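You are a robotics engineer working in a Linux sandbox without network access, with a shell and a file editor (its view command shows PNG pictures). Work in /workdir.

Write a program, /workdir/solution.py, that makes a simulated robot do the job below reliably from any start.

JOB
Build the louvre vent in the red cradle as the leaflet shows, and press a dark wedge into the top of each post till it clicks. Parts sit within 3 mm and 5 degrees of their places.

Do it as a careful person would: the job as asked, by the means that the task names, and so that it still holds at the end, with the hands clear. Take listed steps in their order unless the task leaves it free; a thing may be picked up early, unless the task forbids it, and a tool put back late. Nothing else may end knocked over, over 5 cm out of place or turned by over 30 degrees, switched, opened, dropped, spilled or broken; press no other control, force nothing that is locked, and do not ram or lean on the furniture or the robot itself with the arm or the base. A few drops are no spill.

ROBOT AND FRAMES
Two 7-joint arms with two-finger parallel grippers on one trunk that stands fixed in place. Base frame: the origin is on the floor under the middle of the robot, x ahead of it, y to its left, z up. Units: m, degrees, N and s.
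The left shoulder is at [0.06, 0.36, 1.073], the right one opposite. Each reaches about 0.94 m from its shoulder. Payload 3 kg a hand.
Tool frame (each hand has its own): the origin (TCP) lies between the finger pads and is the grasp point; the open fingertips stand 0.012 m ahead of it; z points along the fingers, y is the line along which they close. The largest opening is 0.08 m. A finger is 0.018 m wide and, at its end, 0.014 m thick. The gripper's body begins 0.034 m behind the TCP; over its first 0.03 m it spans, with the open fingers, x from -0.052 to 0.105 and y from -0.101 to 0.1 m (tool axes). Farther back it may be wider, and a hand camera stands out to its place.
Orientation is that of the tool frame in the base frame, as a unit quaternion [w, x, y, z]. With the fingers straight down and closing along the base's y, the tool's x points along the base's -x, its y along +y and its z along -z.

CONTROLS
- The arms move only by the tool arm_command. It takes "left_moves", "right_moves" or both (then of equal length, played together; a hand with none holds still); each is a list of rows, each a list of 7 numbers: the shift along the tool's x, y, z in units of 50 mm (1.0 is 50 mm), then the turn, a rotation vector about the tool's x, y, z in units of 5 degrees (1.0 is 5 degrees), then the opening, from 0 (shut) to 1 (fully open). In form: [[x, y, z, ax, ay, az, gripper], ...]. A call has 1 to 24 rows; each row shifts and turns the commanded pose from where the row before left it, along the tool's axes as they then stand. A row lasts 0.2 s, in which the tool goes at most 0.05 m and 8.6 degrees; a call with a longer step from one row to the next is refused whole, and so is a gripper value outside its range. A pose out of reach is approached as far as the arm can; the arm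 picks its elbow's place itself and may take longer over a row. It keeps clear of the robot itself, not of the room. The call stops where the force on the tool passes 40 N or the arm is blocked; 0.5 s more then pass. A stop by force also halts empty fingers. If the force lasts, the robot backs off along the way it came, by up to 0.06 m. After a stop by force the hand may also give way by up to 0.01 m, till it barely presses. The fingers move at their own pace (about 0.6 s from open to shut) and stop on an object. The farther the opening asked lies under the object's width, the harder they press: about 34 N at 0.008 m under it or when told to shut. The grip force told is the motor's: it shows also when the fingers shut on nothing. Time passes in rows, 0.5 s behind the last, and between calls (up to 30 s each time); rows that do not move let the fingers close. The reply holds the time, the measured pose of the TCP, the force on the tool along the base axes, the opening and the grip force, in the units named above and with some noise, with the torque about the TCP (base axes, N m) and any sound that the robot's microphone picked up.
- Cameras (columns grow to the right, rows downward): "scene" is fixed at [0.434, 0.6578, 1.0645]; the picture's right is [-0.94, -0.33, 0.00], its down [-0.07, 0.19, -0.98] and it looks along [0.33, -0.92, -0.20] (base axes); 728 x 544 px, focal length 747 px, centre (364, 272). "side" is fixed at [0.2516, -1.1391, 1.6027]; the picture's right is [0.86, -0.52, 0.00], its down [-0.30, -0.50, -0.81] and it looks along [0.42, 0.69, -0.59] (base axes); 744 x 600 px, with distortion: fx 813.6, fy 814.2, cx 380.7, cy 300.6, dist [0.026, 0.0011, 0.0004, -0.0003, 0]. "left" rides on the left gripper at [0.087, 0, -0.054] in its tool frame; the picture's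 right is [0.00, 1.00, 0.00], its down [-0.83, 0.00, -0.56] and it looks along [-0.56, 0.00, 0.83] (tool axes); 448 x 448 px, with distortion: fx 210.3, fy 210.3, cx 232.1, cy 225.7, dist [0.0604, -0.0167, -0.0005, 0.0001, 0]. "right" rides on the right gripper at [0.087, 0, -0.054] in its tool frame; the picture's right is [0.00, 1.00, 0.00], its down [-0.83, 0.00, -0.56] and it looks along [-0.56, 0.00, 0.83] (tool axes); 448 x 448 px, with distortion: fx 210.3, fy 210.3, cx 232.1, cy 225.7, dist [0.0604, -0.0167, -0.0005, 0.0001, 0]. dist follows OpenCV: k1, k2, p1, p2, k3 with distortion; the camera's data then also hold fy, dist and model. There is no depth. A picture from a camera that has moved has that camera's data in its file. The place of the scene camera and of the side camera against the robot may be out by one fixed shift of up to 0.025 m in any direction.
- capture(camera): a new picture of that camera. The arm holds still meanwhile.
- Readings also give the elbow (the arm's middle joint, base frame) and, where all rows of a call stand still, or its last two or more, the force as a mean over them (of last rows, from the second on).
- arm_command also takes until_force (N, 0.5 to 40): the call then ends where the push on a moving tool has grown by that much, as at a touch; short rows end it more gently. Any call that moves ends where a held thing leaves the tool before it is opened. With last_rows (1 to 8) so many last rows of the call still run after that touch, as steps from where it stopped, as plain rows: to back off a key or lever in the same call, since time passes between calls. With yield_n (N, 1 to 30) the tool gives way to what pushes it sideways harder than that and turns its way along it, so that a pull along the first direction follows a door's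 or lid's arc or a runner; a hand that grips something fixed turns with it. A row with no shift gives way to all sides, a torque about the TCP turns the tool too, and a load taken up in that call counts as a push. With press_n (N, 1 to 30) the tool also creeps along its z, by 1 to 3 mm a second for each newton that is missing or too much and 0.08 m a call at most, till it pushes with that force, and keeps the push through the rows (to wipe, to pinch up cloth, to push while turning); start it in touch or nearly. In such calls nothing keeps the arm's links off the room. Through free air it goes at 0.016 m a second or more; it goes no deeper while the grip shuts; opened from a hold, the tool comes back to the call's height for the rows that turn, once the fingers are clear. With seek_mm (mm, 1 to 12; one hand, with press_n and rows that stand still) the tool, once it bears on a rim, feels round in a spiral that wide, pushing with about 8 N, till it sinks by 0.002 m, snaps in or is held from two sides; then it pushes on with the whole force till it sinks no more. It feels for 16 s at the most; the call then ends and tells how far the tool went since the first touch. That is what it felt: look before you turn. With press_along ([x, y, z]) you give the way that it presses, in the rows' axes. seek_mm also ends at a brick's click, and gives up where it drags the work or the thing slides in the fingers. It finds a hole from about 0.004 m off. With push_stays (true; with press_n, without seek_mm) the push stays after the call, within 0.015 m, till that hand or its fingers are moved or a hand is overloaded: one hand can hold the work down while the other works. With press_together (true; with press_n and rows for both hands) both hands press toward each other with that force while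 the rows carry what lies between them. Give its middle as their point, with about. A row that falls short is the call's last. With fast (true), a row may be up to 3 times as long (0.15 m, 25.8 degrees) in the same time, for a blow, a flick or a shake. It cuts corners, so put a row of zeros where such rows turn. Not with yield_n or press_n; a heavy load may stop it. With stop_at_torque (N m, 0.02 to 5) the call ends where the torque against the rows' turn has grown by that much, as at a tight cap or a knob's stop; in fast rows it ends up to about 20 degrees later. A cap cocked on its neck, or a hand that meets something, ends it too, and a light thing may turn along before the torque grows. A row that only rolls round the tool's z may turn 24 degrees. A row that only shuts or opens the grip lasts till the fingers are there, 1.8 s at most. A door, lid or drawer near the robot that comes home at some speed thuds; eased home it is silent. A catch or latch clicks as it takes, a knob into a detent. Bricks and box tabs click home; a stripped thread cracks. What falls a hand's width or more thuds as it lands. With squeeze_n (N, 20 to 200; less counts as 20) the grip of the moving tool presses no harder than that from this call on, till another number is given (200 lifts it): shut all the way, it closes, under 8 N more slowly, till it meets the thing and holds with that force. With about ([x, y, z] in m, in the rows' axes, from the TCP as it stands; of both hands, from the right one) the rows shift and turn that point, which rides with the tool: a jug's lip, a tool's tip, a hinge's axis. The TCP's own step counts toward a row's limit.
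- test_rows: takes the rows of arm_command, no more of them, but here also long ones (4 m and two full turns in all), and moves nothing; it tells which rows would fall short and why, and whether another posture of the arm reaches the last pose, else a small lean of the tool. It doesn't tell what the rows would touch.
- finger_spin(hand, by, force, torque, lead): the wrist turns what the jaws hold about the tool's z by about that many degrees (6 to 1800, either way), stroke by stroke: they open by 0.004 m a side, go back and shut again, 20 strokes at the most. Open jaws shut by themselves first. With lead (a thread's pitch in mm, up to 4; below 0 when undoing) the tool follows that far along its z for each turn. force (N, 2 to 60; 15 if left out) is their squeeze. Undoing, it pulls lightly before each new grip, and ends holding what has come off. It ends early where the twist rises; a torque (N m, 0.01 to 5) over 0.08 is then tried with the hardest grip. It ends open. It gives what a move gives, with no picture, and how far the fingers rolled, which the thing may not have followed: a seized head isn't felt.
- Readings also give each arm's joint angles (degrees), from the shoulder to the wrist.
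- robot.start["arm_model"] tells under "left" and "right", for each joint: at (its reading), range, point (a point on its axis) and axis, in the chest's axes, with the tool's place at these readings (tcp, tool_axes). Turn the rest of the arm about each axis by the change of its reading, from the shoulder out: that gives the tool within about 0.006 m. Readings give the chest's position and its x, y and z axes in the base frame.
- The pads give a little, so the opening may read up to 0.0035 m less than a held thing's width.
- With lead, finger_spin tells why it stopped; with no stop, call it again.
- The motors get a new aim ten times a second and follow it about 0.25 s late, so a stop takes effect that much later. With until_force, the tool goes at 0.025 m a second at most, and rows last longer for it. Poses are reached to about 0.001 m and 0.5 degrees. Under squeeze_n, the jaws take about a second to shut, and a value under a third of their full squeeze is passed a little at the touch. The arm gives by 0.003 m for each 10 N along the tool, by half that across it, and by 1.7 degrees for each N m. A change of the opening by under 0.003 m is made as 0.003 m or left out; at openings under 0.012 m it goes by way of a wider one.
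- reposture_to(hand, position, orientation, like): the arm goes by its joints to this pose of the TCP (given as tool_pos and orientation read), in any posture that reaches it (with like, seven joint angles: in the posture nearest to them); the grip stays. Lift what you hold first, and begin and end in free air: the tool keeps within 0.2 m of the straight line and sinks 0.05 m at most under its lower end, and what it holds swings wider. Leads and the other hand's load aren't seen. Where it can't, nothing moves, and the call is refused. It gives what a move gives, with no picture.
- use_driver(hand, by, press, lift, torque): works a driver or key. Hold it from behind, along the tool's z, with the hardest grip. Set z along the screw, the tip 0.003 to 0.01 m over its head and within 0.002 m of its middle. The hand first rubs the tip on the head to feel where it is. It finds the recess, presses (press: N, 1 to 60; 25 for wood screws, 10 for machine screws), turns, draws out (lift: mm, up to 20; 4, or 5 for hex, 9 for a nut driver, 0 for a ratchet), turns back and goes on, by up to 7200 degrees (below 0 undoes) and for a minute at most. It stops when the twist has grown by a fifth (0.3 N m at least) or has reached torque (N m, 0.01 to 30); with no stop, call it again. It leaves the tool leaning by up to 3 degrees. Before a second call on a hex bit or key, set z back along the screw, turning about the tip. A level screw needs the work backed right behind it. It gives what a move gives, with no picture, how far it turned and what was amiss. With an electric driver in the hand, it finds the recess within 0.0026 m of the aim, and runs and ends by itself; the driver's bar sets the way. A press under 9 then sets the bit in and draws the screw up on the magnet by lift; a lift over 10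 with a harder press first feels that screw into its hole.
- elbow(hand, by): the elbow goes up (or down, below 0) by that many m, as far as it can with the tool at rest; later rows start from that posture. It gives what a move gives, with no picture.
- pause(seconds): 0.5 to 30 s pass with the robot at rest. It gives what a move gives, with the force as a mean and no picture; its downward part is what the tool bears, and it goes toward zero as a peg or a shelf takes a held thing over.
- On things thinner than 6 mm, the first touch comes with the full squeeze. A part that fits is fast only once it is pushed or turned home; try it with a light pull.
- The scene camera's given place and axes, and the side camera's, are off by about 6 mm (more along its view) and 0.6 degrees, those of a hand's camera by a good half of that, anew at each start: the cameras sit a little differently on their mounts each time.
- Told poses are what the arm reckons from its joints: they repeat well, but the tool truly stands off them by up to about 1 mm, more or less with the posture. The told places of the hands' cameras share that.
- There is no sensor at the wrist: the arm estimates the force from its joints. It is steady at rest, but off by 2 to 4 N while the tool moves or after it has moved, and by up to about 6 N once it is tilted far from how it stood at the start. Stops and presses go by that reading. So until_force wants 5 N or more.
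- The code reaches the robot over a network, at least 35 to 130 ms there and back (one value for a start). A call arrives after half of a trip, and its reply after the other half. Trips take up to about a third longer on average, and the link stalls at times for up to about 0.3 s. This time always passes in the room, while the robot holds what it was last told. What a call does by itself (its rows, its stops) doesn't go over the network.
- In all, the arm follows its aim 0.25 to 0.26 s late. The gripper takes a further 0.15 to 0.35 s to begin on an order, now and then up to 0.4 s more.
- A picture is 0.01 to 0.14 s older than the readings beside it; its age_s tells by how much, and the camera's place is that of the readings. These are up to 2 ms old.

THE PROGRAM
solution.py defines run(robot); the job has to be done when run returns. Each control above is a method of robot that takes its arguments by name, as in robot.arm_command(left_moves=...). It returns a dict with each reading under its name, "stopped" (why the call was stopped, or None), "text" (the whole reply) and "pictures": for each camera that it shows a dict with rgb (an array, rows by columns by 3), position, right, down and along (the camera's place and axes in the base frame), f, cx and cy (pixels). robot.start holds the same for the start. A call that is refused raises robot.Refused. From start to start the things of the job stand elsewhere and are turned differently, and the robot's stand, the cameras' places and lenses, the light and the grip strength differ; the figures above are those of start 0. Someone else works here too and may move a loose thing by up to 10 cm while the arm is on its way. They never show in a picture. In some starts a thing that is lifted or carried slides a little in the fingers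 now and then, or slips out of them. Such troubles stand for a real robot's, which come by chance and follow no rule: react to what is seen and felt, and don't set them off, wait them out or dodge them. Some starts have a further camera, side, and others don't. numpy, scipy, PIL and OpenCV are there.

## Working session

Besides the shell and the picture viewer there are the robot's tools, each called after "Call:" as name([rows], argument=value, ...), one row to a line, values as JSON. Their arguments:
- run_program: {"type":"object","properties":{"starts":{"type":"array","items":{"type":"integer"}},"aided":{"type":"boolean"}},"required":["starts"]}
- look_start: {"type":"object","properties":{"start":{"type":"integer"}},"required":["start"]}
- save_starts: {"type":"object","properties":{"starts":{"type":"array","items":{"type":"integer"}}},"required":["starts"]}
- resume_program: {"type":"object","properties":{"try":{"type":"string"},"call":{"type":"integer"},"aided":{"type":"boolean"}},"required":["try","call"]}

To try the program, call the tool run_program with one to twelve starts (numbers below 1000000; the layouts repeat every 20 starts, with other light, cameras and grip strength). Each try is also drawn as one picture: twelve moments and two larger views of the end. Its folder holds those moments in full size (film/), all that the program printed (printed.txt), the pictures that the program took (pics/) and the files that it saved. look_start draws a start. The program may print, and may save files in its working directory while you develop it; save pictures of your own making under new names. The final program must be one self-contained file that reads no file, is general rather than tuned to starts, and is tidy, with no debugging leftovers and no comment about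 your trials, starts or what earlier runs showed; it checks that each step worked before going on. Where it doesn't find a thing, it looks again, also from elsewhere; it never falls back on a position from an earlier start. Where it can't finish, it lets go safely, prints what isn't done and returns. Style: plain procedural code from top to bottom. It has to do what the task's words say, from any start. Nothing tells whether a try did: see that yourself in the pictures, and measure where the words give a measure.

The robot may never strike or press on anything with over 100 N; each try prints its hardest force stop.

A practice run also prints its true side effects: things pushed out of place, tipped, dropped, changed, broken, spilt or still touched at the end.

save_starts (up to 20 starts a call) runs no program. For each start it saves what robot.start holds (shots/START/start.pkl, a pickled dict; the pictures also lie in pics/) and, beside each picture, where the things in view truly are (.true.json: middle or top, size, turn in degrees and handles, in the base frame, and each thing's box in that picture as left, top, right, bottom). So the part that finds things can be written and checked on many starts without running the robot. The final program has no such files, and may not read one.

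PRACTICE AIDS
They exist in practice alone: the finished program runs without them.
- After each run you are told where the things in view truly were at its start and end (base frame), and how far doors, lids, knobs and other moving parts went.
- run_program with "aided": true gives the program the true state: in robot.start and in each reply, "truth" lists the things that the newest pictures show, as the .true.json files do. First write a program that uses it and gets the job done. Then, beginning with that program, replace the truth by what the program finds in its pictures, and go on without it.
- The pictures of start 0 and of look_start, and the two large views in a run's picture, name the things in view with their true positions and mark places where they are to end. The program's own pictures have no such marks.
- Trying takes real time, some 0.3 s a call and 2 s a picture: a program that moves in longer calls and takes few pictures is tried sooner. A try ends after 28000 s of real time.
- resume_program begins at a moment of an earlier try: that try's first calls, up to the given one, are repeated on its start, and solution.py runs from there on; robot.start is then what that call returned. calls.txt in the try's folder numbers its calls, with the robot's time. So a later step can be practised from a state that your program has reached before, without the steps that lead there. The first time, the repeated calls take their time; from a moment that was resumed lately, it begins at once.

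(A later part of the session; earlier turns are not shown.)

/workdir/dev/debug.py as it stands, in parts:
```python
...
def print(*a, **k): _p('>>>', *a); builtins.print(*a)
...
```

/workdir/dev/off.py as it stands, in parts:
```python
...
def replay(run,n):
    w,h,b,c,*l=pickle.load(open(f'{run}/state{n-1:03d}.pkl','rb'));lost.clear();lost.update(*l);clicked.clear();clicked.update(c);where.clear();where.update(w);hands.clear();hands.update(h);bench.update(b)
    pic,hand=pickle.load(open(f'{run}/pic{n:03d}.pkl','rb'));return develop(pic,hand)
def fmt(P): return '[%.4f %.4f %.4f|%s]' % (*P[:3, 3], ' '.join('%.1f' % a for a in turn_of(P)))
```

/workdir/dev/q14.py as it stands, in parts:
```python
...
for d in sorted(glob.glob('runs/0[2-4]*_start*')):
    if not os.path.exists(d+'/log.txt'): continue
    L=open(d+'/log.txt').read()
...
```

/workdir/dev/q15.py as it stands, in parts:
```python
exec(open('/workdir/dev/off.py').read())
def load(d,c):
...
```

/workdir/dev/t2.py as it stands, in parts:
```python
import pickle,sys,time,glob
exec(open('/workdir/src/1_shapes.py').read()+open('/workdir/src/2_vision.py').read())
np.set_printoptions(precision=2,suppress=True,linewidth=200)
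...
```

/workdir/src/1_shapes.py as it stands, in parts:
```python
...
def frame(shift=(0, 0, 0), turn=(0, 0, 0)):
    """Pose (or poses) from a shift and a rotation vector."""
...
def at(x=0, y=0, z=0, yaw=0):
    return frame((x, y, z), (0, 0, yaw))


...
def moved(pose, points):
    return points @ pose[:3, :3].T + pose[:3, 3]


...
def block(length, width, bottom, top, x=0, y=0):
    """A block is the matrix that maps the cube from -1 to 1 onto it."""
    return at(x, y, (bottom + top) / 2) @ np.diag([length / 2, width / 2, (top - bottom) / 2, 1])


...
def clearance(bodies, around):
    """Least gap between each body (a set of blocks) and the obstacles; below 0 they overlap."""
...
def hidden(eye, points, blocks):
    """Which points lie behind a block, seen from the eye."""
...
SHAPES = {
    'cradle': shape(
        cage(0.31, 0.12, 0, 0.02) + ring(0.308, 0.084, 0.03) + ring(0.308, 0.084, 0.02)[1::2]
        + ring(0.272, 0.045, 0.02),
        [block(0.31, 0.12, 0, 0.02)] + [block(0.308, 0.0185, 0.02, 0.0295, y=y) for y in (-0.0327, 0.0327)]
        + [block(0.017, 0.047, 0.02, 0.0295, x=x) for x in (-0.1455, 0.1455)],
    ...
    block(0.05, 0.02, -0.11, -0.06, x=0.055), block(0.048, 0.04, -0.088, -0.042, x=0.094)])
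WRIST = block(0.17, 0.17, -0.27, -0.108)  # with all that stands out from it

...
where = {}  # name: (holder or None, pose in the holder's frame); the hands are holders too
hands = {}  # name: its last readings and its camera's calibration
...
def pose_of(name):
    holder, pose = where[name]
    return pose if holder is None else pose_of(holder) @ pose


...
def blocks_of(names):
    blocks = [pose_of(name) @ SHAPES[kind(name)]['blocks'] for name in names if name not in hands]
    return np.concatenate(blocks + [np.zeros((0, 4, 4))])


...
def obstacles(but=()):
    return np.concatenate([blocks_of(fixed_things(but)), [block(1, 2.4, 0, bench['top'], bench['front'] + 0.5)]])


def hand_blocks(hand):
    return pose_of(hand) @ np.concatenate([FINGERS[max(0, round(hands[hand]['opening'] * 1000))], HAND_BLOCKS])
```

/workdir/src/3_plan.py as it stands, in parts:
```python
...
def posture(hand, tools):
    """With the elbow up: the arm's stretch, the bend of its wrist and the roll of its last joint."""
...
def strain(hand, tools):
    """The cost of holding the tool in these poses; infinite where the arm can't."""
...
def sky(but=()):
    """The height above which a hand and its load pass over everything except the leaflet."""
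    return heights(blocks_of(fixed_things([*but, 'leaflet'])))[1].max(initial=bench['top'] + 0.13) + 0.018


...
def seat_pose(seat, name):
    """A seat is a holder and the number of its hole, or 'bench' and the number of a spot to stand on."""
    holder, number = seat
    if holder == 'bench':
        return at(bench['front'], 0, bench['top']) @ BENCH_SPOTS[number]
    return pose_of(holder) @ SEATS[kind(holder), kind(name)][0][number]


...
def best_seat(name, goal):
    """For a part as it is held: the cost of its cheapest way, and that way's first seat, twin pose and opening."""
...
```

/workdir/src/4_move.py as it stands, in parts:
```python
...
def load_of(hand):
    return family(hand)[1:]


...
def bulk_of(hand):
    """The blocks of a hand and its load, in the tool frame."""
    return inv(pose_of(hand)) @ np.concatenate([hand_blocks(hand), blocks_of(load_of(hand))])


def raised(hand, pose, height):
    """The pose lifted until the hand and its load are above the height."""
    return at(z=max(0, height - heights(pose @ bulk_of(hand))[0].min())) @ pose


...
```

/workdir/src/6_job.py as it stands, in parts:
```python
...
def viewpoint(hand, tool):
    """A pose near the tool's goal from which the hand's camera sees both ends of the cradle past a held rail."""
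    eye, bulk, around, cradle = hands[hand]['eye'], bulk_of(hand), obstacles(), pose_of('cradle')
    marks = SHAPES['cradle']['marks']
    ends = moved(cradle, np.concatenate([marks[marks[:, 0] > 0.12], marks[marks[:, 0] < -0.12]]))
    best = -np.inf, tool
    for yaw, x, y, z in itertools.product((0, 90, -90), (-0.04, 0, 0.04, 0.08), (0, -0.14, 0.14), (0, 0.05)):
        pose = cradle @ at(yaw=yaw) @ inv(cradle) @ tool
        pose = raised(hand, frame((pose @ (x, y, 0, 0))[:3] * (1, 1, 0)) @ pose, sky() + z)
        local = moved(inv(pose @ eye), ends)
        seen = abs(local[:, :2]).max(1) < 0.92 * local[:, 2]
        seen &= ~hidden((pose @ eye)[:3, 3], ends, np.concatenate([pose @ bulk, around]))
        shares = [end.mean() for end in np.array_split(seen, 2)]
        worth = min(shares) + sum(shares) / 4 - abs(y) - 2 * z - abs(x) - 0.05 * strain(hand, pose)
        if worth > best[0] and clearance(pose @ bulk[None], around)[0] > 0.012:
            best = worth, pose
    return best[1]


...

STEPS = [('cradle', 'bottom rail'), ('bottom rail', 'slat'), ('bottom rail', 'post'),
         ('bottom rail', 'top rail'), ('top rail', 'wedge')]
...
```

```bash
cd /workdir && sed -n 1,135p src/2_vision.py
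```

```text
# ---------------------------------------------------------------- fitting shapes to pictures

DIRECTIONS = 12
GAMMA = 2.2
dice = np.random.default_rng(0)


def develop(picture, hand):
    """Undistort a picture and map, for each edge direction, the distance to the nearest such edge."""
    lens = np.array([[picture['f'], 0, picture['cx'] - 0.5],
                     [0, picture.get('fy', picture['f']), picture['cy'] - 0.5], [0, 0, 1]])
    size = picture['rgb'].shape[1::-1]
    maps = cv2.initUndistortRectifyMap(lens, np.array(picture.get('dist', [0.0] * 5)), None, lens, size, cv2.CV_32FC1)
    rgb = cv2.remap(picture['rgb'].astype(np.float32), *maps, cv2.INTER_CUBIC, borderMode=cv2.BORDER_REPLICATE)
    valid = (maps[0] > 3) & (maps[0] < size[0] - 4) & (maps[1] > 3) & (maps[1] < size[1] - 4)
    rgb = np.maximum(rgb, 0)
    tone = 130 * np.log(cv2.GaussianBlur(rgb, (0, 0), 0.7) + 40)
    dx, dy = cv2.Sobel(tone, cv2.CV_32F, 1, 0), cv2.Sobel(tone, cv2.CV_32F, 0, 1)
    strength = np.sqrt((dx * dx + dy * dy).mean(2))
    angle = 0.5 * np.arctan2(2 * (dx * dy).sum(2), (dx * dx - dy * dy).sum(2))
    faint = max(12.0, 2.4 * float(np.median(strength)))
    ridges = cv2.Canny(np.int16(strength * np.cos(angle)), np.int16(strength * np.sin(angle)),
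                       0.8 * faint, 1.2 * faint, L2gradient=True) > 0
    distance = np.full((DIRECTIONS, size[1], size[0]), 99, np.float32)
    for k in range(DIRECTIONS):
        alike = ridges & valid & (np.cos(2 * angle - 2 * np.pi * k / DIRECTIONS) > 0.8)
        distance[k][valid] = cv2.distanceTransform(np.uint8(~alike), cv2.DIST_L2, 3)[valid]
    level = np.log(cv2.GaussianBlur(rgb, (0, 0), 1.0) + 4)
    tint = np.dstack([level[..., 0] - level[..., 1], level[..., 2] - level[..., 1], level.mean(2)])
    camera = frame(picture['position'])
    camera[:3, :3] = Rotation.from_matrix(np.c_[picture['right'], picture['down'], picture['along']]).as_matrix()
    camera = camera @ hands[hand]['mount']
    hands[hand]['eye'] = inv(pose_of(hand)) @ camera
    return {'hand': hand, 'camera': camera, 'lens': lens, 'valid': valid, 'faint': faint, 'distance': distance,
            'light': cv2.GaussianBlur(rgb ** GAMMA, (0, 0), 0.6), 'tint': tint - hands[hand]['green'],
            'screens': np.concatenate([hand_blocks(h)[:8 if h == hand else None] for h in hands])}


def pixels(view, points, poses=np.eye(4)):
    """Columns and rows of points, for one or many poses of them."""
    matrix = view['lens'] @ (inv(view['camera']) @ poses)[..., :3, :]
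    spot = matrix @ np.c_[points, np.ones(len(points))].T
    return spot[..., :2, :] / np.maximum(spot[..., 2:, :], 0.002)


def cells(view, spot):
    rows, columns = view['valid'].shape
    return (np.clip(spot[..., 1, :] + 0.5, 0, rows - 1).astype(int),
            np.clip(spot[..., 0, :] + 0.5, 0, columns - 1).astype(int))


def rays_through(view, rows, columns):
    return np.c_[columns, rows, np.ones(len(rows))] @ (view['camera'][:3, :3] @ inv(view['lens'])).T


def in_sight(view, points, screens):
    seen = view['valid'][cells(view, pixels(view, points))]
    seen[seen] = ~hidden(view['camera'][:3, 3], points[seen], screens)
    return seen


def model_of(names):
    """The shapes of these things as one, in the base frame, with all that can hide it."""
    parts = [(pose_of(name), SHAPES[kind(name)]) for name in names]
    return {'marks': np.concatenate([moved(pose, s['marks']) for pose, s in parts]),
            'runs': np.concatenate([s['runs'] @ pose[:3, :3].T for pose, s in parts]),
            'spots': np.concatenate([moved(pose, s['spots']) for pose, s in parts]),
            'tints': np.concatenate([s['tints'] for _, s in parts]),
            'blocks': blocks_of(names), 'others': blocks_of(known(names))}


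def screens_for(view, model, shift):
    return np.concatenate([shift @ model['blocks'], model['others'], view['screens']])


def outline(view, model, shift):
    """The visible marks of the shifted model, their normals in the picture and their lengths in pixels."""
    marks, runs = moved(shift, model['marks']), model['runs'] @ shift[:3, :3].T
    seen = in_sight(view, marks, screens_for(view, model, shift))
    along = (pixels(view, marks[seen] + runs[seen]) - pixels(view, marks[seen])).T
    return marks[seen], unit(along[:, ::-1] * (1, -1)), np.minimum(norm(along, axis=1), 4)


def direction_of(normals):
    return np.round(np.arctan2(normals[..., 1], normals[..., 0]) * DIRECTIONS / np.pi).astype(int) % DIRECTIONS


def likeness(tint, colour):
    """From 0 to 1, how much tints look like the colour (or colours) with this number."""
    middle, spread = np.array(list(COLOURS.values()))[colour].swapaxes(0, -2)
    return np.exp(-0.5 * (((tint - middle) / spread) ** 2).sum(-1) / 2)


def edge_support(view, model, shift):
    """The share of the visible edges that the picture bears out; their length in pixels, and that across the rest."""
    marks, normals, lengths = outline(view, model, shift)
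    backed = lengths * (view['distance'][(direction_of(normals), *cells(view, pixels(view, marks)))] < 1.2)
    return backed.sum() / (lengths.sum() + 10), lengths.sum(), np.linalg.eigvalsh(normals.T * backed @ normals)[0]


def colour_support(view, model, shift):
    spots = moved(shift, model['spots'])
    seen = in_sight(view, spots, screens_for(view, model, shift))
    alike = likeness(view['tint'][cells(view, pixels(view, spots[seen]))], model['tints'][seen])
    return ((alike > 0.3).sum() + 0.5) / (len(alike) + 1)


def shifts(pivot, spread, steps):
    """Motions about the pivot; a step of 1 is the spread along or about that axis of the pivot."""
    amounts = steps * spread
    return pivot @ frame(amounts[..., :3], amounts[..., 3:]) @ inv(pivot)


def slopes(view, marks, normals, pivot, spread):
    """How far each mark moves across its edge, in pixels, for a step of 1 in each of the six ways."""
    change = pixels(view, marks, shifts(pivot, spread, np.eye(6) * 0.01)) - pixels(view, marks)
    return (change * normals.T).sum(1).T * 100


def search(view, model, pivot, spread):
    """Coarse to fine random search, along many lines at once, for the steps that fit the edges best."""
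    steps = dice.normal(size=(3000, 1, 6)) * dice.uniform(0.5, 1.3, (3000, 1, 1))
    best, reach = np.zeros(6), None
    while reach is None or reach > 0.7:
        shift = shifts(pivot, spread, best)
        marks, normals, lengths = outline(view, model, shift)
        if lengths.sum() < 10:
            break
        some = np.searchsorted(np.cumsum(lengths), (np.arange(160) + 0.5) * lengths.sum() / 160)
        marks, normals = moved(inv(shift), marks[some]), normals[some]
        slope = slopes(view, marks, normals, pivot, spread)
        stiffness = slope.T @ slope / len(slope)
        if reach is None:
```

```bash
cd /workdir && python3 - <<'E'
import re
def sub(f,a,b):
    s=open(f).read(); assert s.count(a)==1,(f,a); open(f,'w').write(s.replace(a,b))
sub('src/1_shapes.py',"WRIST = block(","BEFORE_LENS = 8  # so many of a hand's blocks, fingers first, can hide things from its own camera\nWRIST = block(")
sub('src/2_vision.py',"hand_blocks(h)[:8 if h == hand else None]","hand_blocks(h)[:BEFORE_LENS if h == hand else None]")
sub('src/6_job.py',"""    marks = SHAPES['cradle']['marks']
""","""    screens = np.concatenate([bulk[:BEFORE_LENS], inv(pose_of(hand)) @ blocks_of(load_of(hand))])
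    marks = SHAPES['cradle']['marks']
""")
sub('src/6_job.py',"np.concatenate([pose @ bulk, around]))\n        shares","np.concatenate([pose @ screens, around]))\n        shares")
E
cat > dev/q16.py <<'E'
exec(open('/workdir/dev/off.py').read())
import re,os
for run in sorted(glob.glob('runs/0[34]*_*')):
  if not os.path.exists(run+'/log.txt'): continue
  L=open(run+'/log.txt').read().split('\n')
  for i,l in enumerate(L):
    m=re.match(r'INSERT \d+ t=\d+ (\w+ rail)',l)
    if not m: continue
    n=next((int(x.split()[1]) for x in L[i:] if x.startswith('   look')),None)
    if not n or not os.path.exists(f'{run}/pic{n:03d}.pkl'): continue
    v=replay(run,n);hand=v['hand']
    if not load_of(hand): continue
    name=load_of(hand)[0]
    goal=('cradle',0) if name=='bottom rail' else ('bottom rail',0)
    cost,seat,twin,op=best_seat(name,goal)
    if not np.isfinite(cost): continue
    tool=seat_pose(seat,name)@twin@inv(where[name][1])
    eye, bulk, around, cradle = hands[hand]['eye'], bulk_of(hand), obstacles(), pose_of('cradle')
    screens = np.concatenate([bulk[:BEFORE_LENS], inv(pose_of(hand)) @ blocks_of(load_of(hand))])
    marks = SHAPES['cradle']['marks']
    ends = moved(cradle, np.concatenate([marks[marks[:, 0] > 0.12], marks[marks[:, 0] < -0.12]]))
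    R=[]
    for yaw, x, y, z in itertools.product((0, 90, -90), (-0.04, 0, 0.04, 0.08), (0, -0.14, 0.14), (0, 0.05)):
        pose = cradle @ at(yaw=yaw) @ inv(cradle) @ tool
        pose = raised(hand, frame((pose @ (x, y, 0, 0))[:3] * (1, 1, 0)) @ pose, sky() + z)
        local = moved(inv(pose @ eye), ends)
        seen = abs(local[:, :2]).max(1) < 0.92 * local[:, 2]
        seen &= ~hidden((pose @ eye)[:3, 3], ends, np.concatenate([pose @ screens, around]))
        shares = [end.mean() for end in np.array_split(seen, 2)]
        worth = min(shares) + sum(shares) / 4 - abs(y) - 2 * z - abs(x) - 0.05 * strain(hand, pose)
        c=clearance(pose @ bulk[None], around)[0]
        if c>.012 and np.isfinite(worth): R.append((worth,yaw,x,y,z,shares,strain(hand,pose),c))
    R.sort(key=lambda r:-r[0])
    r=R[0];print(run[5:],name[:3],hand[0],'%.2f'%r[0],r[1:5],np.round(r[5],2),'%.2f %.3f'%r[6:],'roll %.0f'%posture(hand,tool)[2], np.allclose(viewpoint(hand,tool)[:2,3],(frame((cradle @ at(yaw=r[1]) @ inv(cradle) @ tool @ (r[2],r[3],0,0))[:3]*(1,1,0))@cradle @ at(yaw=r[1]) @ inv(cradle) @ tool)[:2,3]))
E
python3 dev/q16.py 2>&1 | tail -70
```

```text
031_start287 bot r 0.83 (90, 0, 0, 0) [0.56 0.56] 0.07 0.050 roll 2 True
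031_start287 top r 0.38 (90, 0, 0, 0) [0.25 0.29] 0.08 0.028 roll 2 True
031_start288 bot r 0.83 (-90, 0, 0, 0) [0.56 0.56] 0.01 0.050 roll -55 True
031_start288 top r 0.45 (-90, 0, 0, 0) [0.32 0.3 ] 0.02 0.028 roll -65 True
031_start289 bot r 0.83 (-90, 0, 0, 0) [0.56 0.56] 0.00 0.050 roll -72 True
031_start289 top r 0.45 (-90, 0, 0, 0) [0.3 0.3] 0.00 0.028 roll -72 True
031_start291 bot r 0.77 (90, 0, 0, 0) [0.51 0.56] 0.01 0.050 roll 63 True
031_start291 top r 0.41 (90, 0, 0, 0) [0.3  0.27] 0.01 0.028 roll 62 True
031_start295 bot r 0.77 (90, 0, 0, 0) [0.51 0.56] 0.00 0.050 roll 85 True
031_start295 top r 0.40 (-90, 0, 0, 0) [0.25 0.32] 0.00 0.028 roll -105 True
031_start296 bot r 0.82 (-90, 0, 0, 0) [0.56 0.54] 0.05 0.050 roll -31 True
031_start296 top r 0.45 (-90, 0, 0, 0) [0.3  0.31] 0.04 0.027 roll -26 True
031_start298 bot r 0.83 (90, 0, 0, 0) [0.55 0.55] 0.01 0.050 roll 71 True
031_start298 top r 0.43 (90, 0, 0, 0) [0.31 0.28] 0.01 0.027 roll 70 True
032_start302 bot r 0.83 (90, 0, 0, 0) [0.56 0.56] 0.00 0.050 roll 84 True
032_start302 top r 0.45 (90, 0, 0, 0) [0.3 0.3] 0.00 0.029 roll 84 True
032_start303 bot r 0.77 (90, 0, 0, 0) [0.51 0.56] 0.02 0.050 roll 43 True
032_start306 bot r 0.83 (90, 0, 0, 0) [0.56 0.56] 0.05 0.041 roll 17 True
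032_start309 bot r 0.83 (-90, 0, 0, 0) [0.56 0.56] 0.00 0.050 roll -73 True
032_start309 top r 0.45 (-90, 0, 0, 0) [0.31 0.3 ] 0.00 0.028 roll -72 True
032_start310 bot r 0.76 (-90, 0, 0, 0) [0.51 0.51] 0.03 0.050 roll -33 True
032_start310 top r 0.42 (-90, 0, 0, 0) [0.28 0.3 ] 0.04 0.026 roll -40 True
032_start314 bot r 0.83 (90, 0, 0, 0) [0.56 0.56] 0.03 0.050 roll 32 True
032_start314 top r 0.45 (90, 0, 0, 0) [0.31 0.3 ] 0.03 0.027 roll 32 True
032_start317 bot r 0.76 (-90, 0, 0, 0) [0.51 0.51] 0.00 0.050 roll -84 True
032_start319 bot r 0.83 (-90, 0, 0, 0) [0.56 0.56] 0.01 0.050 roll -54 True
032_start319 top r 0.45 (-90, 0, 0, 0) [0.3 0.3] 0.01 0.028 roll -54 True
035_start320 bot r 0.83 (-90, 0, 0, 0) [0.56 0.56] 0.06 0.028 roll -8 True
035_start323 bot r 0.77 (90, 0, 0, 0) [0.51 0.56] 0.02 0.050 roll 43 True
035_start324 bot r 0.83 (90, 0, 0, 0) [0.56 0.56] 0.05 0.050 roll 16 True
035_start325 bot r 0.83 (-90, 0, 0, 0) [0.56 0.56] 0.06 0.050 roll -11 True
035_start328 bot r 0.83 (-90, 0, 0, 0) [0.56 0.56] 0.01 0.050 roll -55 True
035_start331 bot r 0.76 (90, 0, 0, 0) [0.52 0.51] 0.01 0.050 roll 63 True
035_start332 bot r 0.83 (-90, 0, 0, 0) [0.56 0.56] 0.02 0.050 roll -48 True
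035_start335 bot r 0.76 (90, 0, 0, 0) [0.51 0.51] 0.00 0.050 roll 85 True
035_start336 bot r 0.83 (-90, 0, 0, 0) [0.56 0.56] 0.04 0.050 roll -26 True
035_start338 bot r 0.83 (90, 0, 0, 0) [0.55 0.56] 0.01 0.050 roll 70 True
036_start323 top r 0.45 (90, 0, 0, 0) [0.3 0.3] 0.02 0.028 roll 43 True
040_start348 bot r 0.83 (-90, 0, 0, 0) [0.56 0.56] 0.01 0.050 roll -55 True
040_start348 top r 0.45 (-90, 0, 0, 0) [0.3  0.31] 0.01 0.028 roll -55 True
041_start348 bot r 0.83 (-90, 0, 0, 0) [0.56 0.56] 0.01 0.050 roll -55 True
041_start348 top r 0.45 (-90, 0, 0, 0) [0.3  0.32] 0.02 0.028 roll -65 True
041_start355 bot r 0.83 (90, 0, 0, 0) [0.56 0.56] 0.00 0.050 roll 85 True
041_start355 top r 0.43 (-90, 0, 0, 0) [0.28 0.3 ] 0.00 0.028 roll -105 True
041_start358 bot r 0.70 (90, 0, 0, 0) [0.45 0.55] 0.01 0.050 roll 70 True
041_start368 bot r 0.83 (-90, 0, 0, 0) [0.56 0.56] 0.01 0.050 roll -55 True
041_start368 top r 0.46 (-90, 0, 0, 0) [0.31 0.32] 0.02 0.028 roll -65 True
041_start388 bot r 0.83 (-90, 0, 0, 0) [0.56 0.56] 0.01 0.050 roll -55 True
041_start388 top r 0.47 (-90, 0, 0, 0) [0.32 0.32] 0.02 0.027 roll -65 True
046_start363 bot r 0.83 (90, 0, 0, 0) [0.56 0.56] 0.02 0.050 roll 43 True
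046_start363 bot r 0.77 (90, 0, 0, 0) [0.51 0.56] 0.02 0.050 roll 40 True
046_start363 top r 0.45 (90, 0, 0, 0) [0.3 0.3] 0.02 0.027 roll 43 True
046_start365 bot r 0.77 (-90, 0, 0, 0) [0.56 0.51] 0.06 0.050 roll -11 True
046_start365 top r 0.44 (-90, 0, 0, 0) [0.31 0.3 ] 0.06 0.028 roll -11 True
046_start370 bot r 0.83 (-90, 0, 0, 0) [0.56 0.56] 0.03 0.050 roll -33 True
046_start370 top r 0.43 (-90, 0, 0, 0) [0.3  0.28] 0.04 0.028 roll -40 True
046_start371 bot r 0.76 (90, 0, 0, 0) [0.51 0.51] 0.01 0.050 roll 64 True
046_start371 top r 0.40 (90, 0, 0, 0) [0.26 0.31] 0.01 0.028 roll 63 True
046_start372 bot r 0.83 (-90, 0, 0, 0) [0.56 0.56] 0.02 0.050 roll -48 True
046_start372 top r 0.45 (-90, 0, 0, 0) [0.3 0.3] 0.02 0.028 roll -48 True
046_start373 bot r 0.83 (-90, 0, 0, 0) [0.56 0.56] 0.07 0.050 roll -4 True
046_start373 top r 0.44 (-90, 0, 0, 0) [0.3 0.3] 0.07 0.028 roll -4 True
046_start375 bot r 0.76 (90, 0, 0, 0) [0.51 0.51] 0.00 0.050 roll 85 True
046_start375 top r 0.47 (-90, 0, 0, 0) [0.32 0.32] 0.00 0.028 roll -105 True
046_start377 bot r 0.83 (-90, 0, 0, 0) [0.56 0.56] 0.00 0.050 roll -83 True
046_start377 top r 0.45 (-90, 0, 0, 0) [0.3 0.3] 0.00 0.028 roll -83 True
046_start378 bot r 0.83 (90, 0, 0, 0) [0.56 0.56] 0.01 0.050 roll 69 True
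046_start378 top r 0.44 (90, 0, 0, 0) [0.29 0.31] 0.01 0.028 roll 70 True
046_start398 bot r 0.83 (90, 0, 0, 0) [0.56 0.56] 0.01 0.050 roll 69 True
046_start398 top r 0.46 (90, 0, 0, 0) [0.31 0.3 ] 0.01 0.027 roll 70 True
```

```bash
cd /workdir && sed -n 135,400p src/2_vision.py
```

```text
        if reach is None:
            reach = 1.2
            while np.linalg.det(np.eye(6) + stiffness / reach ** 2) > 60 ** 2:
                reach *= 1.2
        steps[-1, 0] = 0
        spots = pixels(view, marks, shifts(pivot, spread, steps.reshape(-1, 6)))
        off = view['distance'][(direction_of(normals), *cells(view, spots))]
        score = (1 / (1 + (off / reach) ** 2)).mean(1).reshape(len(steps), -1) - 0.003 * (steps ** 2).sum(2)
        lines = np.argsort(-score.max(1))[:min(128, max(8, len(steps) // 2))]
        good = steps[lines, score.argmax(1)[lines]]
        best, reach = good[0], reach * 0.65
        jitter = dice.normal(size=(len(good), 1600 // len(good), 6))
        jitter[:, -1] = 0
        steps = good[:, None] + jitter @ np.linalg.cholesky(inv(4 * np.eye(6) + stiffness / reach ** 2)).T
    return best


def polish(view, model, pivot, spread, steps):
    """Robust least squares on the edges found within a few pixels, to a fraction of a pixel."""
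    for reach in (3.0, 2.0, 1.5):
        marks, normals, lengths = outline(view, model, shifts(pivot, spread, steps))
        if lengths.sum() < 10:
            break
        across = np.arange(-reach - 1, reach + 1.1, 0.5)
        line = pixels(view, marks).T[:, None] + across[:, None] * normals[:, None]
        profile = np.mean([cv2.remap(view['light'], np.float32(line + k * normals[:, None, ::-1] * (1, -1)), None,
                                     cv2.INTER_CUBIC, borderMode=cv2.BORDER_REPLICATE) for k in (-1, 0, 1)], 0)
        grey = (np.maximum(profile, 1) ** (1 / GAMMA)).mean(1, keepdims=True)
        rise = (profile[:, 2:] - profile[:, :-2]) / grey ** (GAMMA - 1) / (grey + 40)
        rise = norm(rise, axis=2) * 273 / view['faint']
        before, peak, after = rise[:, :-2], rise[:, 1:-1], rise[:, 2:]
        appeal = np.sqrt(peak) * (peak >= before) * (peak > after) * np.exp(-0.5 * (across[2:-2] / reach) ** 2)
        i = np.arange(len(marks)), appeal.argmax(1)
        off = across[2:-2][i[1]] + 0.25 * (before - after)[i] / np.minimum((before - 2 * peak + after)[i], -1e-6)
        trust = lengths / (4 + lengths.sum() / 100) * np.clip(peak[i] / 2 - 0.3, 0, 1) * (appeal[i] > 0)
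        slope, change = slopes(view, marks, normals, pivot, spread), np.zeros(6)
        for _ in range(6):
            weight = trust / (1 + ((slope @ change - off) / (0.45 * reach)) ** 2) ** 2
            change = np.linalg.solve(slope.T * weight @ slope + np.eye(6), slope.T * weight @ off - steps)
        steps = steps + change
    return steps


def fit(view, model, pivot, spread):
    """The motion that lays the model on the picture."""
    spread = np.array(spread, float)
    return shifts(pivot, spread, polish(view, model, pivot, spread, search(view, model, pivot, spread)))


def calibrate(view):
    """Correct the camera's place on the hand by the open fingers, and learn how it shows the bench's green."""
    hand, tool, nothing = view['hand'], pose_of(view['hand']), np.zeros((0, 4, 4))
    marks, runs = marks_of(np.concatenate([PAD_EDGES, PAD_EDGES * (1, -1, 1)]))
    pads = {'marks': moved(tool, marks), 'runs': runs @ tool[:3, :3].T, 'blocks': nothing, 'others': nothing}
    bare = dict(view, screens=nothing)
    fits = [fit(bare, pads, view['camera'], (0.003, 0.003, 0.005, 0.2, 0.2, 0.3)) for _ in range(3)]
    share, shift = max(((edge_support(bare, pads, shift)[0], shift) for shift in fits), key=itemgetter(0))
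    if share < 0.7:
        return False
    tints = view['tint'][view['valid']]
    redness = np.maximum(tints[:, 0], tints[:, 1] - 0.1)
    green = np.median(tints[redness < np.percentile(redness, 20)], axis=0)
    hands[hand]['mount'] = hands[hand]['mount'] @ inv(view['camera']) @ inv(shift) @ view['camera']
    hands[hand]['green'] = hands[hand]['green'] + green
    view['camera'], view['tint'] = inv(shift) @ view['camera'], view['tint'] - green
    return True


def front_edge(view):
    """How far ahead the bench's green begins."""
    x, y = np.meshgrid(np.arange(0.45, 0.7, 0.005), view['camera'][1, 3] + np.linspace(-0.15, 0.15, 30))
    tint = view['tint'][cells(view, pixels(view, np.c_[x.ravel(), y.ravel(), [bench['top']] * x.size]))]
    green = (abs(tint[:, :2]) < 0.08).all(1).reshape(x.shape).mean(0) > 0.3
    return x[0, green].min(initial=0.7)


def on_bench(points):
    return (abs(points[..., 0] - 0.79) < 0.35) & (abs(points[..., 1]) < 0.74)


def novelty(view, name):
    """For each pixel 1, or less where it shows a known thing that can be taken for this one."""
    doubles = known([*family(name), 'cradle', 'rack'])
    (rows, columns), eye = np.indices(view['valid'].shape)[:, 2::4, 2::4], view['camera'][:3, 3]
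    covered = hidden(eye, eye + 2 * rays_through(view, rows.ravel(), columns.ravel()), blocks_of(doubles))
    return cv2.resize(np.where(covered, 0.3, 1).reshape(rows.shape), view['valid'].shape[::-1])


def guesses(view, alike, name, rest, centre, radius, angle):
    """A few scored poses of a thing that rests in this way, from where its colours show and from its upper edges."""
    where[name] = None, frame(turn=rest)
    where[name] = None, at(z=bench['top'] - heights(blocks_of([name]))[0].min()) @ pose_of(name)
    model, eye = model_of(family(name)), view['camera'][:3, 3]

    def uppermost(points, count):
        covered = hidden(ZENITH, points - (0, 0, 0.002), model['blocks'] @ np.diag([1.05, 1.05, 1.05, 1]))
        return dice.choice(np.nonzero(covered & ~hidden(ZENITH, points, model['blocks']))[0], count)

    some, few = uppermost(model['spots'], 50), uppermost(model['marks'], 70)
    spots, tints, marks, runs = model['spots'][some], model['tints'][some], model['marks'][few], model['runs'][few]
    colour = (np.bincount(tints, minlength=len(COLOURS)) ** 2 / (alike.sum((1, 2)) + 1000)).argmax()
    seeds = dice.choice(alike[0].size, 200000, p=unit(alike[colour].ravel() + 1e-9) ** 2)
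    rays = rays_through(view, *np.unravel_index(seeds, alike[0].shape))
    anchors = spots[dice.choice(np.nonzero(tints == colour)[0], len(seeds))]
    levels = dice.choice([0] if name in FIXTURES else LEVELS, (len(seeds), 1))
    points = eye + rays * (anchors[:, 2:] + levels - eye[2]) / np.minimum(rays[:, 2:], -1e-3)
    keep = np.nonzero(on_bench(points) & (norm(points[:, :2] - centre[:2, 3], axis=1) < radius + 0.15))[0][:40000]
    keep = keep[borne(points[keep, :2], bench['top'] + levels[keep, 0] - 0.004, obstacles(family(name)))][:16000]
    keep = keep[~hidden(eye, points[keep], np.concatenate([model['others'], view['screens']]))]
    if len(keep) < 10:
        return []
    poses = frame(points[keep], dice.uniform(-angle, angle, (len(keep), 1)) * (0, 0, 1)) @ frame(-anchors[keep])
    size = norm(marks[:, :2], axis=1).max()
    for reach in (4.0, 2.5, 1.5):
        spot = pixels(view, marks, poses)
        along = pixels(view, marks + runs, poses) - spot
        normals = np.stack([along[:, 1], -along[:, 0]], -1)
        off = view['distance'][(direction_of(normals), *cells(view, spot))]
        match = np.log(0.1 + alike[(tints, *cells(view, pixels(view, spots, poses)))]).mean(1)
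        score = (1 / (1 + (off / reach) ** 2)).mean(1) * np.exp(match)
        score *= norm((poses @ pose_of(name) - centre)[:, :2, 3], axis=1) < radius
        good, order, ends = [], np.argsort(-score), poses[:, :2] @ [[0, size], [0, 0], [0, 0], [1, 1]]
        while len(order) and len(good) < reach ** 2 * 4:
            good.append(order[0])
            order = order[norm(ends[order] - ends[order[0]], axis=1).sum(1) > 0.3 * size]
        nudge = dice.normal(size=(60, 3)) * reach * 0.0012
        nudge[0] = 0
        best = poses[good]
        poses = (best[:, None] @ frame(nudge * (1, 1, 0), nudge * (0, 0, 60 / size))).reshape(-1, 4, 4)
    return [(worth * 0.9 ** i, best[i] @ pose_of(name)) for i, worth in enumerate(score[good]) if worth > 0]


def shown(name):
    """The things whose edges tell where this one is: what stands on the bench is known by its load too."""
    return family(name) if where[name][0] is None else [name]


def merit(view, name):
    """How well the picture bears out a thing: near 1 is sure, under 0.5 is doubtful."""
    model = model_of(shown(name))
    share, length, _ = edge_support(view, model, np.eye(4))
    return share * min(1, 0.4 + colour_support(view, model, np.eye(4))) * length / (length + 10)


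def sight(view, name):
    """The share of a thing that lies in the picture and is not hidden by other things."""
    model = model_of(shown(name))
    return in_sight(view, model['marks'], np.concatenate([model['others'], view['screens']])).mean()


def line_of_sight(view, name):
    middle = middle_of(name)[:3, 3]
    return aimed(middle, middle - view['camera'][:3, 3])


def settle(view, name, pivot, spread):
    """Fit a thing to the picture, but not a small part into what it rests on; tell the merit of the fit."""
    put(name, where[name][0], fit(view, model_of(shown(name)), pivot, spread) @ pose_of(name))
    if where[name][0] is None and kind(name) in RESTS:
        nearer = frame(np.arange(13)[:, None] * -0.001 * line_of_sight(view, name)[:3, 2])
        free = clearance(nearer[:, None] @ blocks_of([name]), obstacles(family(name))) > -0.0007
        where[name] = None, nearer[free.argmax()] @ pose_of(name)
    return merit(view, name)


def best_fit(view, name, pivots, spreads):
    """Fit with each of the spreads, about one pivot or one for each; a later one has to fit clearly better."""
    start, best = where[name], (-1, None)
    for rank, (pivot, spread) in enumerate(zip(np.broadcast_to(pivots, (len(spreads), 4, 4)), spreads)):
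        where[name] = start
        if best[0] + 0.05 * rank < 1:
            worth = settle(view, name, pivot, spread)
            if worth > best[0] + 0.05 * rank:
                best = worth, where[name]
    where[name] = best[1]
    return best[0]


def fit_loose(view, name, sighting):
    """Fit a small loose part: as level and as high as it is thought to lie, then freely along a line of sight."""
    pivots = [at(*middle_of(name)[:3, 3])] + [line_of_sight(sighting, name)] * 2
    return best_fit(view, name, pivots, [(0.004, 0.004, 0.0007, 0.7, 0.7, 4), (0.004, 0.004, 0.01, 5, 5, 4),
                                         (0.006, 0.006, 0.03, 15, 15, 6)])


def discover(view, name, near=None):
    """The best fit of a loose thing, anywhere or near (a pose, a radius, an angle): its merit and its pose."""
    start, best, novel = where[name], (0, pose_of(name)), novelty(view, name)
    alike = np.array([likeness(view['tint'], colour) * view['valid'] * novel for colour in range(len(COLOURS))])
    centre, radius, angle = near or (at(x=0.8), 0.9, 180)
    rests = RESTS.get(kind(name), RAIL_RESTS if name in end_for_end else [(0, 0, 0)])
    rests = [turn_of(centre)] if angle < 180 else rests
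    poses = [guess for rest in rests for guess in guesses(view, alike, name, rest, centre, radius, angle)]
    poses = [pose for _, pose in sorted(poses, key=lambda guess: -guess[0])[:8 + len(rests)]]
    while poses:
        where[name] = None, poses.pop(0)
        if name in FIXTURES:
            worth = best_fit(view, name, middle_of(name), [(0.005, 0.005, bench['doubt'], 0.3, 0.3, 2),
                                                           (0.015, 0.015, bench['doubt'], 0.3, 0.3, 6)])
        elif kind(name) in RESTS:
            worth = fit_loose(view, name, view)
        else:
            worth = best_fit(view, name, line_of_sight(view, name), [(0.004, 0.004, 0.012, 5, 5, 4),
                                                                     (0.005, 0.005, 0.03, 15, 15, 6)])
            worth *= 0.85 if pose_of(name)[2, 2] < -0.5 else 1  # a plain underside fits too easily
        model = model_of(shown(name))
        worth *= min(1, edge_support(view, model, np.eye(4))[2] / 6)
        worth *= 0.75 + 0.25 * novel[cells(view, pixels(view, model['spots']))].mean()
        gap = clearance(blocks_of([name])[None], obstacles([*family(name), 'leaflet']))[0]
        taken = any(norm((middle_of(other) - middle_of(name))[:3, 3]) < 0.015
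                    for other in known([name]) if kind(other) == kind(name))
        if worth > best[0] and on_bench(middle_of(name)[:3, 3]) and gap > -0.008 and not taken:
            if 'rail' in name and worth > max(best[0] + 0.05, 0.4):
                poses += [pose_of(name) @ at(x) for x in (-PITCH, PITCH)]
            best = worth, pose_of(name)
    where[name] = start
    return best
```

```bash
cd /workdir && sed -n 138,300p src/3_plan.py
```

```text
def free_spots(name):
    spots = [('bench', i) for i in range(len(BENCH_SPOTS))]
    bodies = np.array([seat_pose(spot, name) for spot in spots])[:, None] @ SHAPES[kind(name)]['blocks']
    return [spot for spot, gap in zip(spots, clearance(bodies, blocks_of(fixed_things([name])))) if gap > 0.025][:3]


def self_clear(name, choices):
    """Those grips in which the part stays clear of the hand's body."""
    bodies = np.array([grip[0] for grip in choices])[:, None] @ HAND_BLOCKS
    return [grip for grip, gap in zip(choices, clearance(bodies, SHAPES[kind(name)]['blocks'])) if gap > 0.003]


def ways(name, goal):
    """The seats open to a part, the cost from each on to the goal, and the cost through each by hand and grip."""
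    choices, around = self_clear(name, GRIPS[kind(name)]), obstacles([name])
    seats = [goal] + [seat for seat in free_seats(name) if seat != goal] + free_spots(name)
    costs = np.array([[[rate(hand, name, seat_pose(seat, name) @ twin, choices, around)[0] for twin in SYMMETRY]
                       for hand in hands] for seat in seats]).min(2)
    stops = {'bench': PRECARIOUS, 'bottom rail': BINDING if kind(name) == 'post' else 5}
    hop = (costs[:, None] + costs[None]).min((2, 3)) + [[stops.get(holder, 5)] for holder, _ in seats]
    togo = np.r_[0, np.full(len(seats) - 1, np.inf)]
    for _ in range(3):
        togo = np.minimum(togo, (hop + togo).min(1))
    return seats, togo, costs + togo[:, None, None]


def retreat(tools):
    """The two poses by which a hand draws back from a part that it has handed over, without sinking far."""
    back = tools @ at(z=-0.03)
    return back, frame(-0.14 * unit(np.minimum(tools[..., :3, 2], (1, 1, 0)))) @ back


def offering(hand, grip, around):
    """The cost and the pose of the tool that holds a part upright, in a side grip, for the other hand to take."""
    grip = grip @ frame(turn=(0, max(0, 40 - np.degrees(np.arccos(grip[2, 2]))), 0))  # a wrist can't point straight up
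    height, across = sky() + max(0.1, -heights(grip @ WRIST)[0] - 0.05), -np.sign(hands[hand]['shoulder'][1])
    places = [(0.63, y * across, height) for y in (0, 0.07, 0.14)]
    tools = np.concatenate([frame(place, np.arange(24)[:, None] * (0, 0, 15)) for place in places]) @ grip
    way = np.stack([tools, *retreat(tools)], 1)
    cost = strain(hand, way).max(1) + crowding(clearance(way @ WRIST, around), 0.01)
    cost += 6 - 6 * unit(tools[:, :2, 2]) @ (0.34, 0.94 * across) + 4 * across * tools[:, 1, 3]
    return cost.min(), tools[cost.argmin()]


def surroundings(name):
    """All that the fingers must keep clear of when they take a part."""
    giver = where[name][0]
    if giver not in hands:
        return obstacles([name])
    return np.concatenate([obstacles([name]), hand_blocks(giver), [pose_of(giver) @ WRIST]])


def best_grip(name, goal):
    """The cost of a part's cheapest way to its goal seat, and the hand and the grip that it begins with."""
    choices, around, giver = self_clear(name, GRIPS[kind(name)]), surroundings(name), where[name][0]
    onward, options = ways(name, goal)[2], []
    ends = [np.eye(4)] + [END_OVER_END['slat']] * (kind(name) == 'slat' and giver is None)
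    for (h, hand), end in itertools.product(enumerate(hands), ends):
        if hand != giver:
            cost = rate(hand, name, pose_of(name) @ end, choices, around)[0] + onward[:, h].min(0)
            options += [(total, hand, grip, end) for total, grip in zip(cost, choices)]
        if giver is None:
            sides = SIDE_GRIPS[kind(name)]
            cost = rate(hand, name, pose_of(name) @ end, sides, around)[0]
            cost += 8 + min(onward[:, 1 - h].min(), PRECARIOUS + onward.min())
            options += [(total + offering(hand, grip[0], around)[0], hand, grip, end)
                        for total, grip in zip(cost, sides) if np.isfinite(total)]
    cost, hand, grip, end = min(options, key=itemgetter(0))
    where[name] = giver, where[name][1] @ end
    return cost, hand, grip


def best_seat(name, goal):
    """For a part as it is held: the cost of its cheapest way, and that way's first seat, twin pose and opening."""
    hand, held = where[name]
    seats, togo, _ = ways(name, goal)
    grip, options = (inv(held), hands[hand]['width'], 0), []
    for (seat, onward), twin in itertools.product(zip(seats, togo), SYMMETRY):
        cost, opening = rate(hand, name, seat_pose(seat, name) @ twin, [grip], obstacles())
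        options.append((cost[0] + onward, seat, twin, opening[0]))
    return min(options, key=itemgetter(0))


def touches(name):
    """The easiest ways to set shut fingertips on top of a part: their cost, the hand and the tool's pose."""
    body, around, options = blocks_of([name])[0], obstacles([name]), []
    stances = np.array([at(yaw=yaw) @ DOWN @ frame(turn=(0, lean, 0)) @ at(0.009 * np.sign(lean), 0, -0.012)
                        for yaw in range(0, 360, 30) for lean in (0, -20, 20, -36, 36, -48, 48, 60)])
    for share in (0, 0.4, -0.4, 0.8, -0.8):
        point = body[:3, 3] + share * body[:3, norm(body[:3, :3], axis=0).argmax()]
        tools = at(z=1 / abs(inv(body)[:3, 2]).max()) @ frame(point) @ stances
        cost = crowding(clearance(tools[:, None] @ FINGERS[0], around), 0.002) + 3 * share ** 2 + 3 + 3 * tools[:, 2, 2]
        cost += crowding(clearance(tools[:, None] @ HAND_BLOCKS, around) - 0.002, 0.01)
        for hand in hands:
            total = cost + np.maximum(strain(hand, tools), strain(hand, at(z=sky() - point[2]) @ tools))
            options += [(total[i], hand, tools[i]) for i in np.argsort(total)[:4] if np.isfinite(total[i])]
    return options


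def best_drag(name):
    """For a loose part that no grip reaches: a hand, and the poses between which it drags the part toward reach."""
    part, body, middle, around = pose_of(name), blocks_of([name]), middle_of(name)[:3, 3], obstacles([name])
    floor, bulk = heights(body)[0].min(), np.concatenate([FINGERS[0], HAND_BLOCKS])
    starts, leaning, best = touches(name), abs(part[2, :3]).max() < 0.995, (np.inf, None)

    def awkwardness(step):
        remote = 60 + 200 * min(norm((moved(step, middle) - state['shoulder'])[:2]) for state in hands.values())
        return min(remote, *(rate(hand, name, step @ part, SIDE_GRIPS[kind(name)], around)[0].min() for hand in hands))

    bar = awkwardness(np.eye(4))
    lengths = np.arange(10 if 'rail' in name else 56) * 0.005  # a rail can take the board under it along
    for heading in range(0, 360, 5):
        steps = frame(lengths[:, None] * at(yaw=heading)[:3, 0])
        gaps = clearance(at(z=0.003) @ steps[:, None] @ body, around)
        climb = np.maximum(min(gaps[0], 0) - gaps, 0)  # a leaning part can slide a little way up what it leans on
        free = (np.diff(climb, prepend=0) < 0.002) & (climb < (0.02 if leaning else 0.001))
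        free &= borne(middle[:2] + steps[:, :2, 3], floor - 0.006, around)
        free &= steps[:, 0, 3] >= min(0, bench['front'] + 0.04 - middle[0])
        steps[:, 2, 3] = climb
        ends = [awkwardness(step) for step in steps[:np.cumprod(free).sum():3]]
        cost, count = min(((max(pair) + 0.3 * i + 500 * climb[:3 * i + 3].max(), 3 * i + 3)
                           for i, pair in enumerate(zip(ends, ends[1:]))), default=(np.inf, 0))
        for effort, hand, tool in starts if cost < bar else ():
            if cost + effort < best[0]:
                way = steps[:count] @ tool
                total = cost + effort + strain(hand, way[-1])
                total += crowding(clearance(way[:, None] @ bulk, around).min(), 0.002)
                best = min(best, (total, (hand, way[0], way[-1])), key=itemgetter(0))
    return best[1]
```

```bash
cd /workdir && grep -n "'    follow'" dev/debug.py | cut -c200-500; sed -n 408,416p runs/046_start371/log.txt | cut -c1-300; ls runs/046_start371/film | head -20 | tr '\n' ' '; grep -c . runs/046_start371/calls.txt; sed -n 206,212p runs/046_start371/calls.txt
```

```text
[hand]['opening'], 'TOUCH' if 'as was asked' in str(r['stopped']) else (r['stopped'] or '')[:150])
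     fit bottom rail 0.39 (e0.66 c0.26 L77) d [-0.   0.2  0. ] mm [-0.  -0.   0.1] deg
     fit top rail    0.88 (e0.89 c0.99 L671) d [ 0.1 -0.1  0.2] mm [ 0.   0.1 -0. ] deg
    follow 207 left err [0.1 0.2 0.4] [-0.1  0.1 -0.1] F [-0.7  4.   2.1] o 0.0191 
    follow 208 left err [ 0.3 -0.9 15.6] [-0. -0. -0.] F [-0.8  2.3  2.5] o 0.0195 TOUCH
      HEARD snap
    follow 209 left err [ 0.8 -0.9 13.6] [-0.3 -0.6 -0. ] F [-3.5  3.5 22.2] o 0.0195 
    fingers left 0.041999999999999996 -> 0.0422 0.1 [-1.4  1.9  2.9]
    follow 211 left err [ -1.3   1.1 -12.6] [0.4 0.5 0. ] F [-0.8  1.7  1.2] o 0.0422 
   look 213 left t=448 faint 17
00_0s.png 01_37s.png 02_65s.png 03_92s.png 04_116s.png 05_142s.png 06_184s.png 07_231s.png 08_271s.png 09_319s.png 10_401s.png 11_451s.png 214
206 435.6 s capture
207 439.7 s arm_command
208 442.4 s arm_command
209 444.6 s arm_command
210 446.2 s arm_command
211 447.2 s arm_command
212 447.9 s arm_command
```

```bash
cd /workdir && cat > solution.py <<'E'
def run(robot):
    print(robot.start['stopped'])
    print(robot.start['text'][:1500])
E
```

```text
(no output)
```

Call:
resume_program(try="046_start371", call=121)

```text
start 371: the program ran to its end; ended at 262 s after 0 calls; force stops 1, the hardest at 40 N; side effects: none; picture: runs/047_start371/film.png
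truly, at the start (base frame, m): red vent cradle middle [0.763, 0.008, 0.755], turned -30.0 degrees; dark bottom rail middle [0.792, -0.269, 0.762], turned 14.0 degrees; light top rail middle [0.776, -0.393, 0.759], turned 11.0 degrees; pale slat middle [0.76, 0.363, 0.804], turned -45.0 degrees; pale slat middle [0.76, 0.319, 0.804], turned -45.0 degrees; pale slat middle [0.76, 0.275, 0.804], turned -45.0 degrees; pale slat middle [0.76, 0.231, 0.804], turned -45.0 degrees; pale slat middle [0.76, 0.187, 0.804], turned -45.0 degrees; tenoned post middle [0.68, 0.365, 0.812], turned -90.0 degrees; tenoned post middle [0.68, 0.185, 0.812], turned -90.0 degrees; dark wedge middle [0.68, 0.3, 0.773], turned -90.0 degrees; dark wedge middle [0.68, 0.25, 0.773], turned -90.0 degrees; slat rack middle [0.72, 0.275, 0.754], turned -90.0 degrees; orange work shirt middle [0.723, 0.63, 0.751], its own corners (two of the hem, then the upper outer ends) [[0.88, 0.676, 0.748], [0.88, 0.584, 0.75], [0.778, 0.53, 0.75], [0.778, 0.731, 0.75]], the middle of its top edge [0.906, 0.63, 0.742], 29% lying open
truly, at the end (base frame, m): red vent cradle middle [0.763, 0.008, 0.755], turned -30.0 degrees; dark bottom rail middle [0.763, 0.008, 0.773], turned -30.0 degrees; light top rail middle [0.776, -0.393, 0.759], turned 11.0 degrees; pale slat middle [0.821, -0.026, 0.825], turned 15.0 degrees; pale slat middle [0.704, 0.043, 0.825], turned -165.0 degrees; pale slat middle [0.733, 0.025, 0.825], turned -165.0 degrees; pale slat middle [0.763, 0.008, 0.825], turned 15.0 degrees; pale slat middle [0.792, -0.009, 0.825], turned 15.0 degrees; tenoned post middle [0.68, 0.365, 0.812], turned -90.0 degrees; tenoned post middle [0.68, 0.185, 0.812], turned -90.0 degrees; dark wedge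 middle [0.68, 0.3, 0.773], turned -90.0 degrees; dark wedge middle [0.68, 0.25, 0.773], turned -90.0 degrees; slat rack middle [0.72, 0.275, 0.754], turned -90.0 degrees
truly, parts that move: brown spares carton back bottom flap turns from 90 (shut) to 0 (open) degrees: 0 at the start, 0 to 0 on the way, 0 at the end; brown spares carton front bottom flap turns from 90 (shut) to 0 (open) degrees: 0 at the start, 0 to 0 on the way, 0 at the end
stopped in row 2 (right hand): the held thing left the tool; the commanded pose is now the measured one
t: 261.6
left_tool_pos: [0.4712, 0.4496, 1.079]
left_orientation: [0.0, 0.001, 1.0, 0.001]
left_wrist_force: [0.2, 3.4, 1.0]
left_wrist_torque: [-0.54, 0.17, 0.09]
left_opening: 0.062
left_gripper_force: 0.1
left_joint angles: [0.5, -22.9, -11.8, 140.8, -5.3, 61.7, -8.0]
left_elbow: [0.012, 0.3772, 1.3961]
right_tool_pos: [0.681, 0.1848, 0.898]
right_orientation: [0.24, -0.002, 0.971, 0.003]
right_wrist_force: [0.6, -1.0, 1.4]
right_wrist_torque: [0.36, -0.07, 0.03]
right_opening: 0.0
right_gripper_force: 24.1
right_joint angles: [49.2, 54.2, -8.5, 68.0, -19.4, 39.4, 58.2]
right_elbow: [0.2679, -0.1381, 1.1909]
right joints allow a turn about the tool's z of: [80.0, -280.0]
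chest position: [-0.0001, -0.0001, 1.0729]
chest axes: [[1.0, 0.0, 0.0], [0.0, 1.0, 0.0], [0.0, 0.0, 1.0]]
stops so far: 1, the hardest at 40 N
stopped in row 2 (right hand): the held thing left the tool; the commanded pose is now the measured one
```

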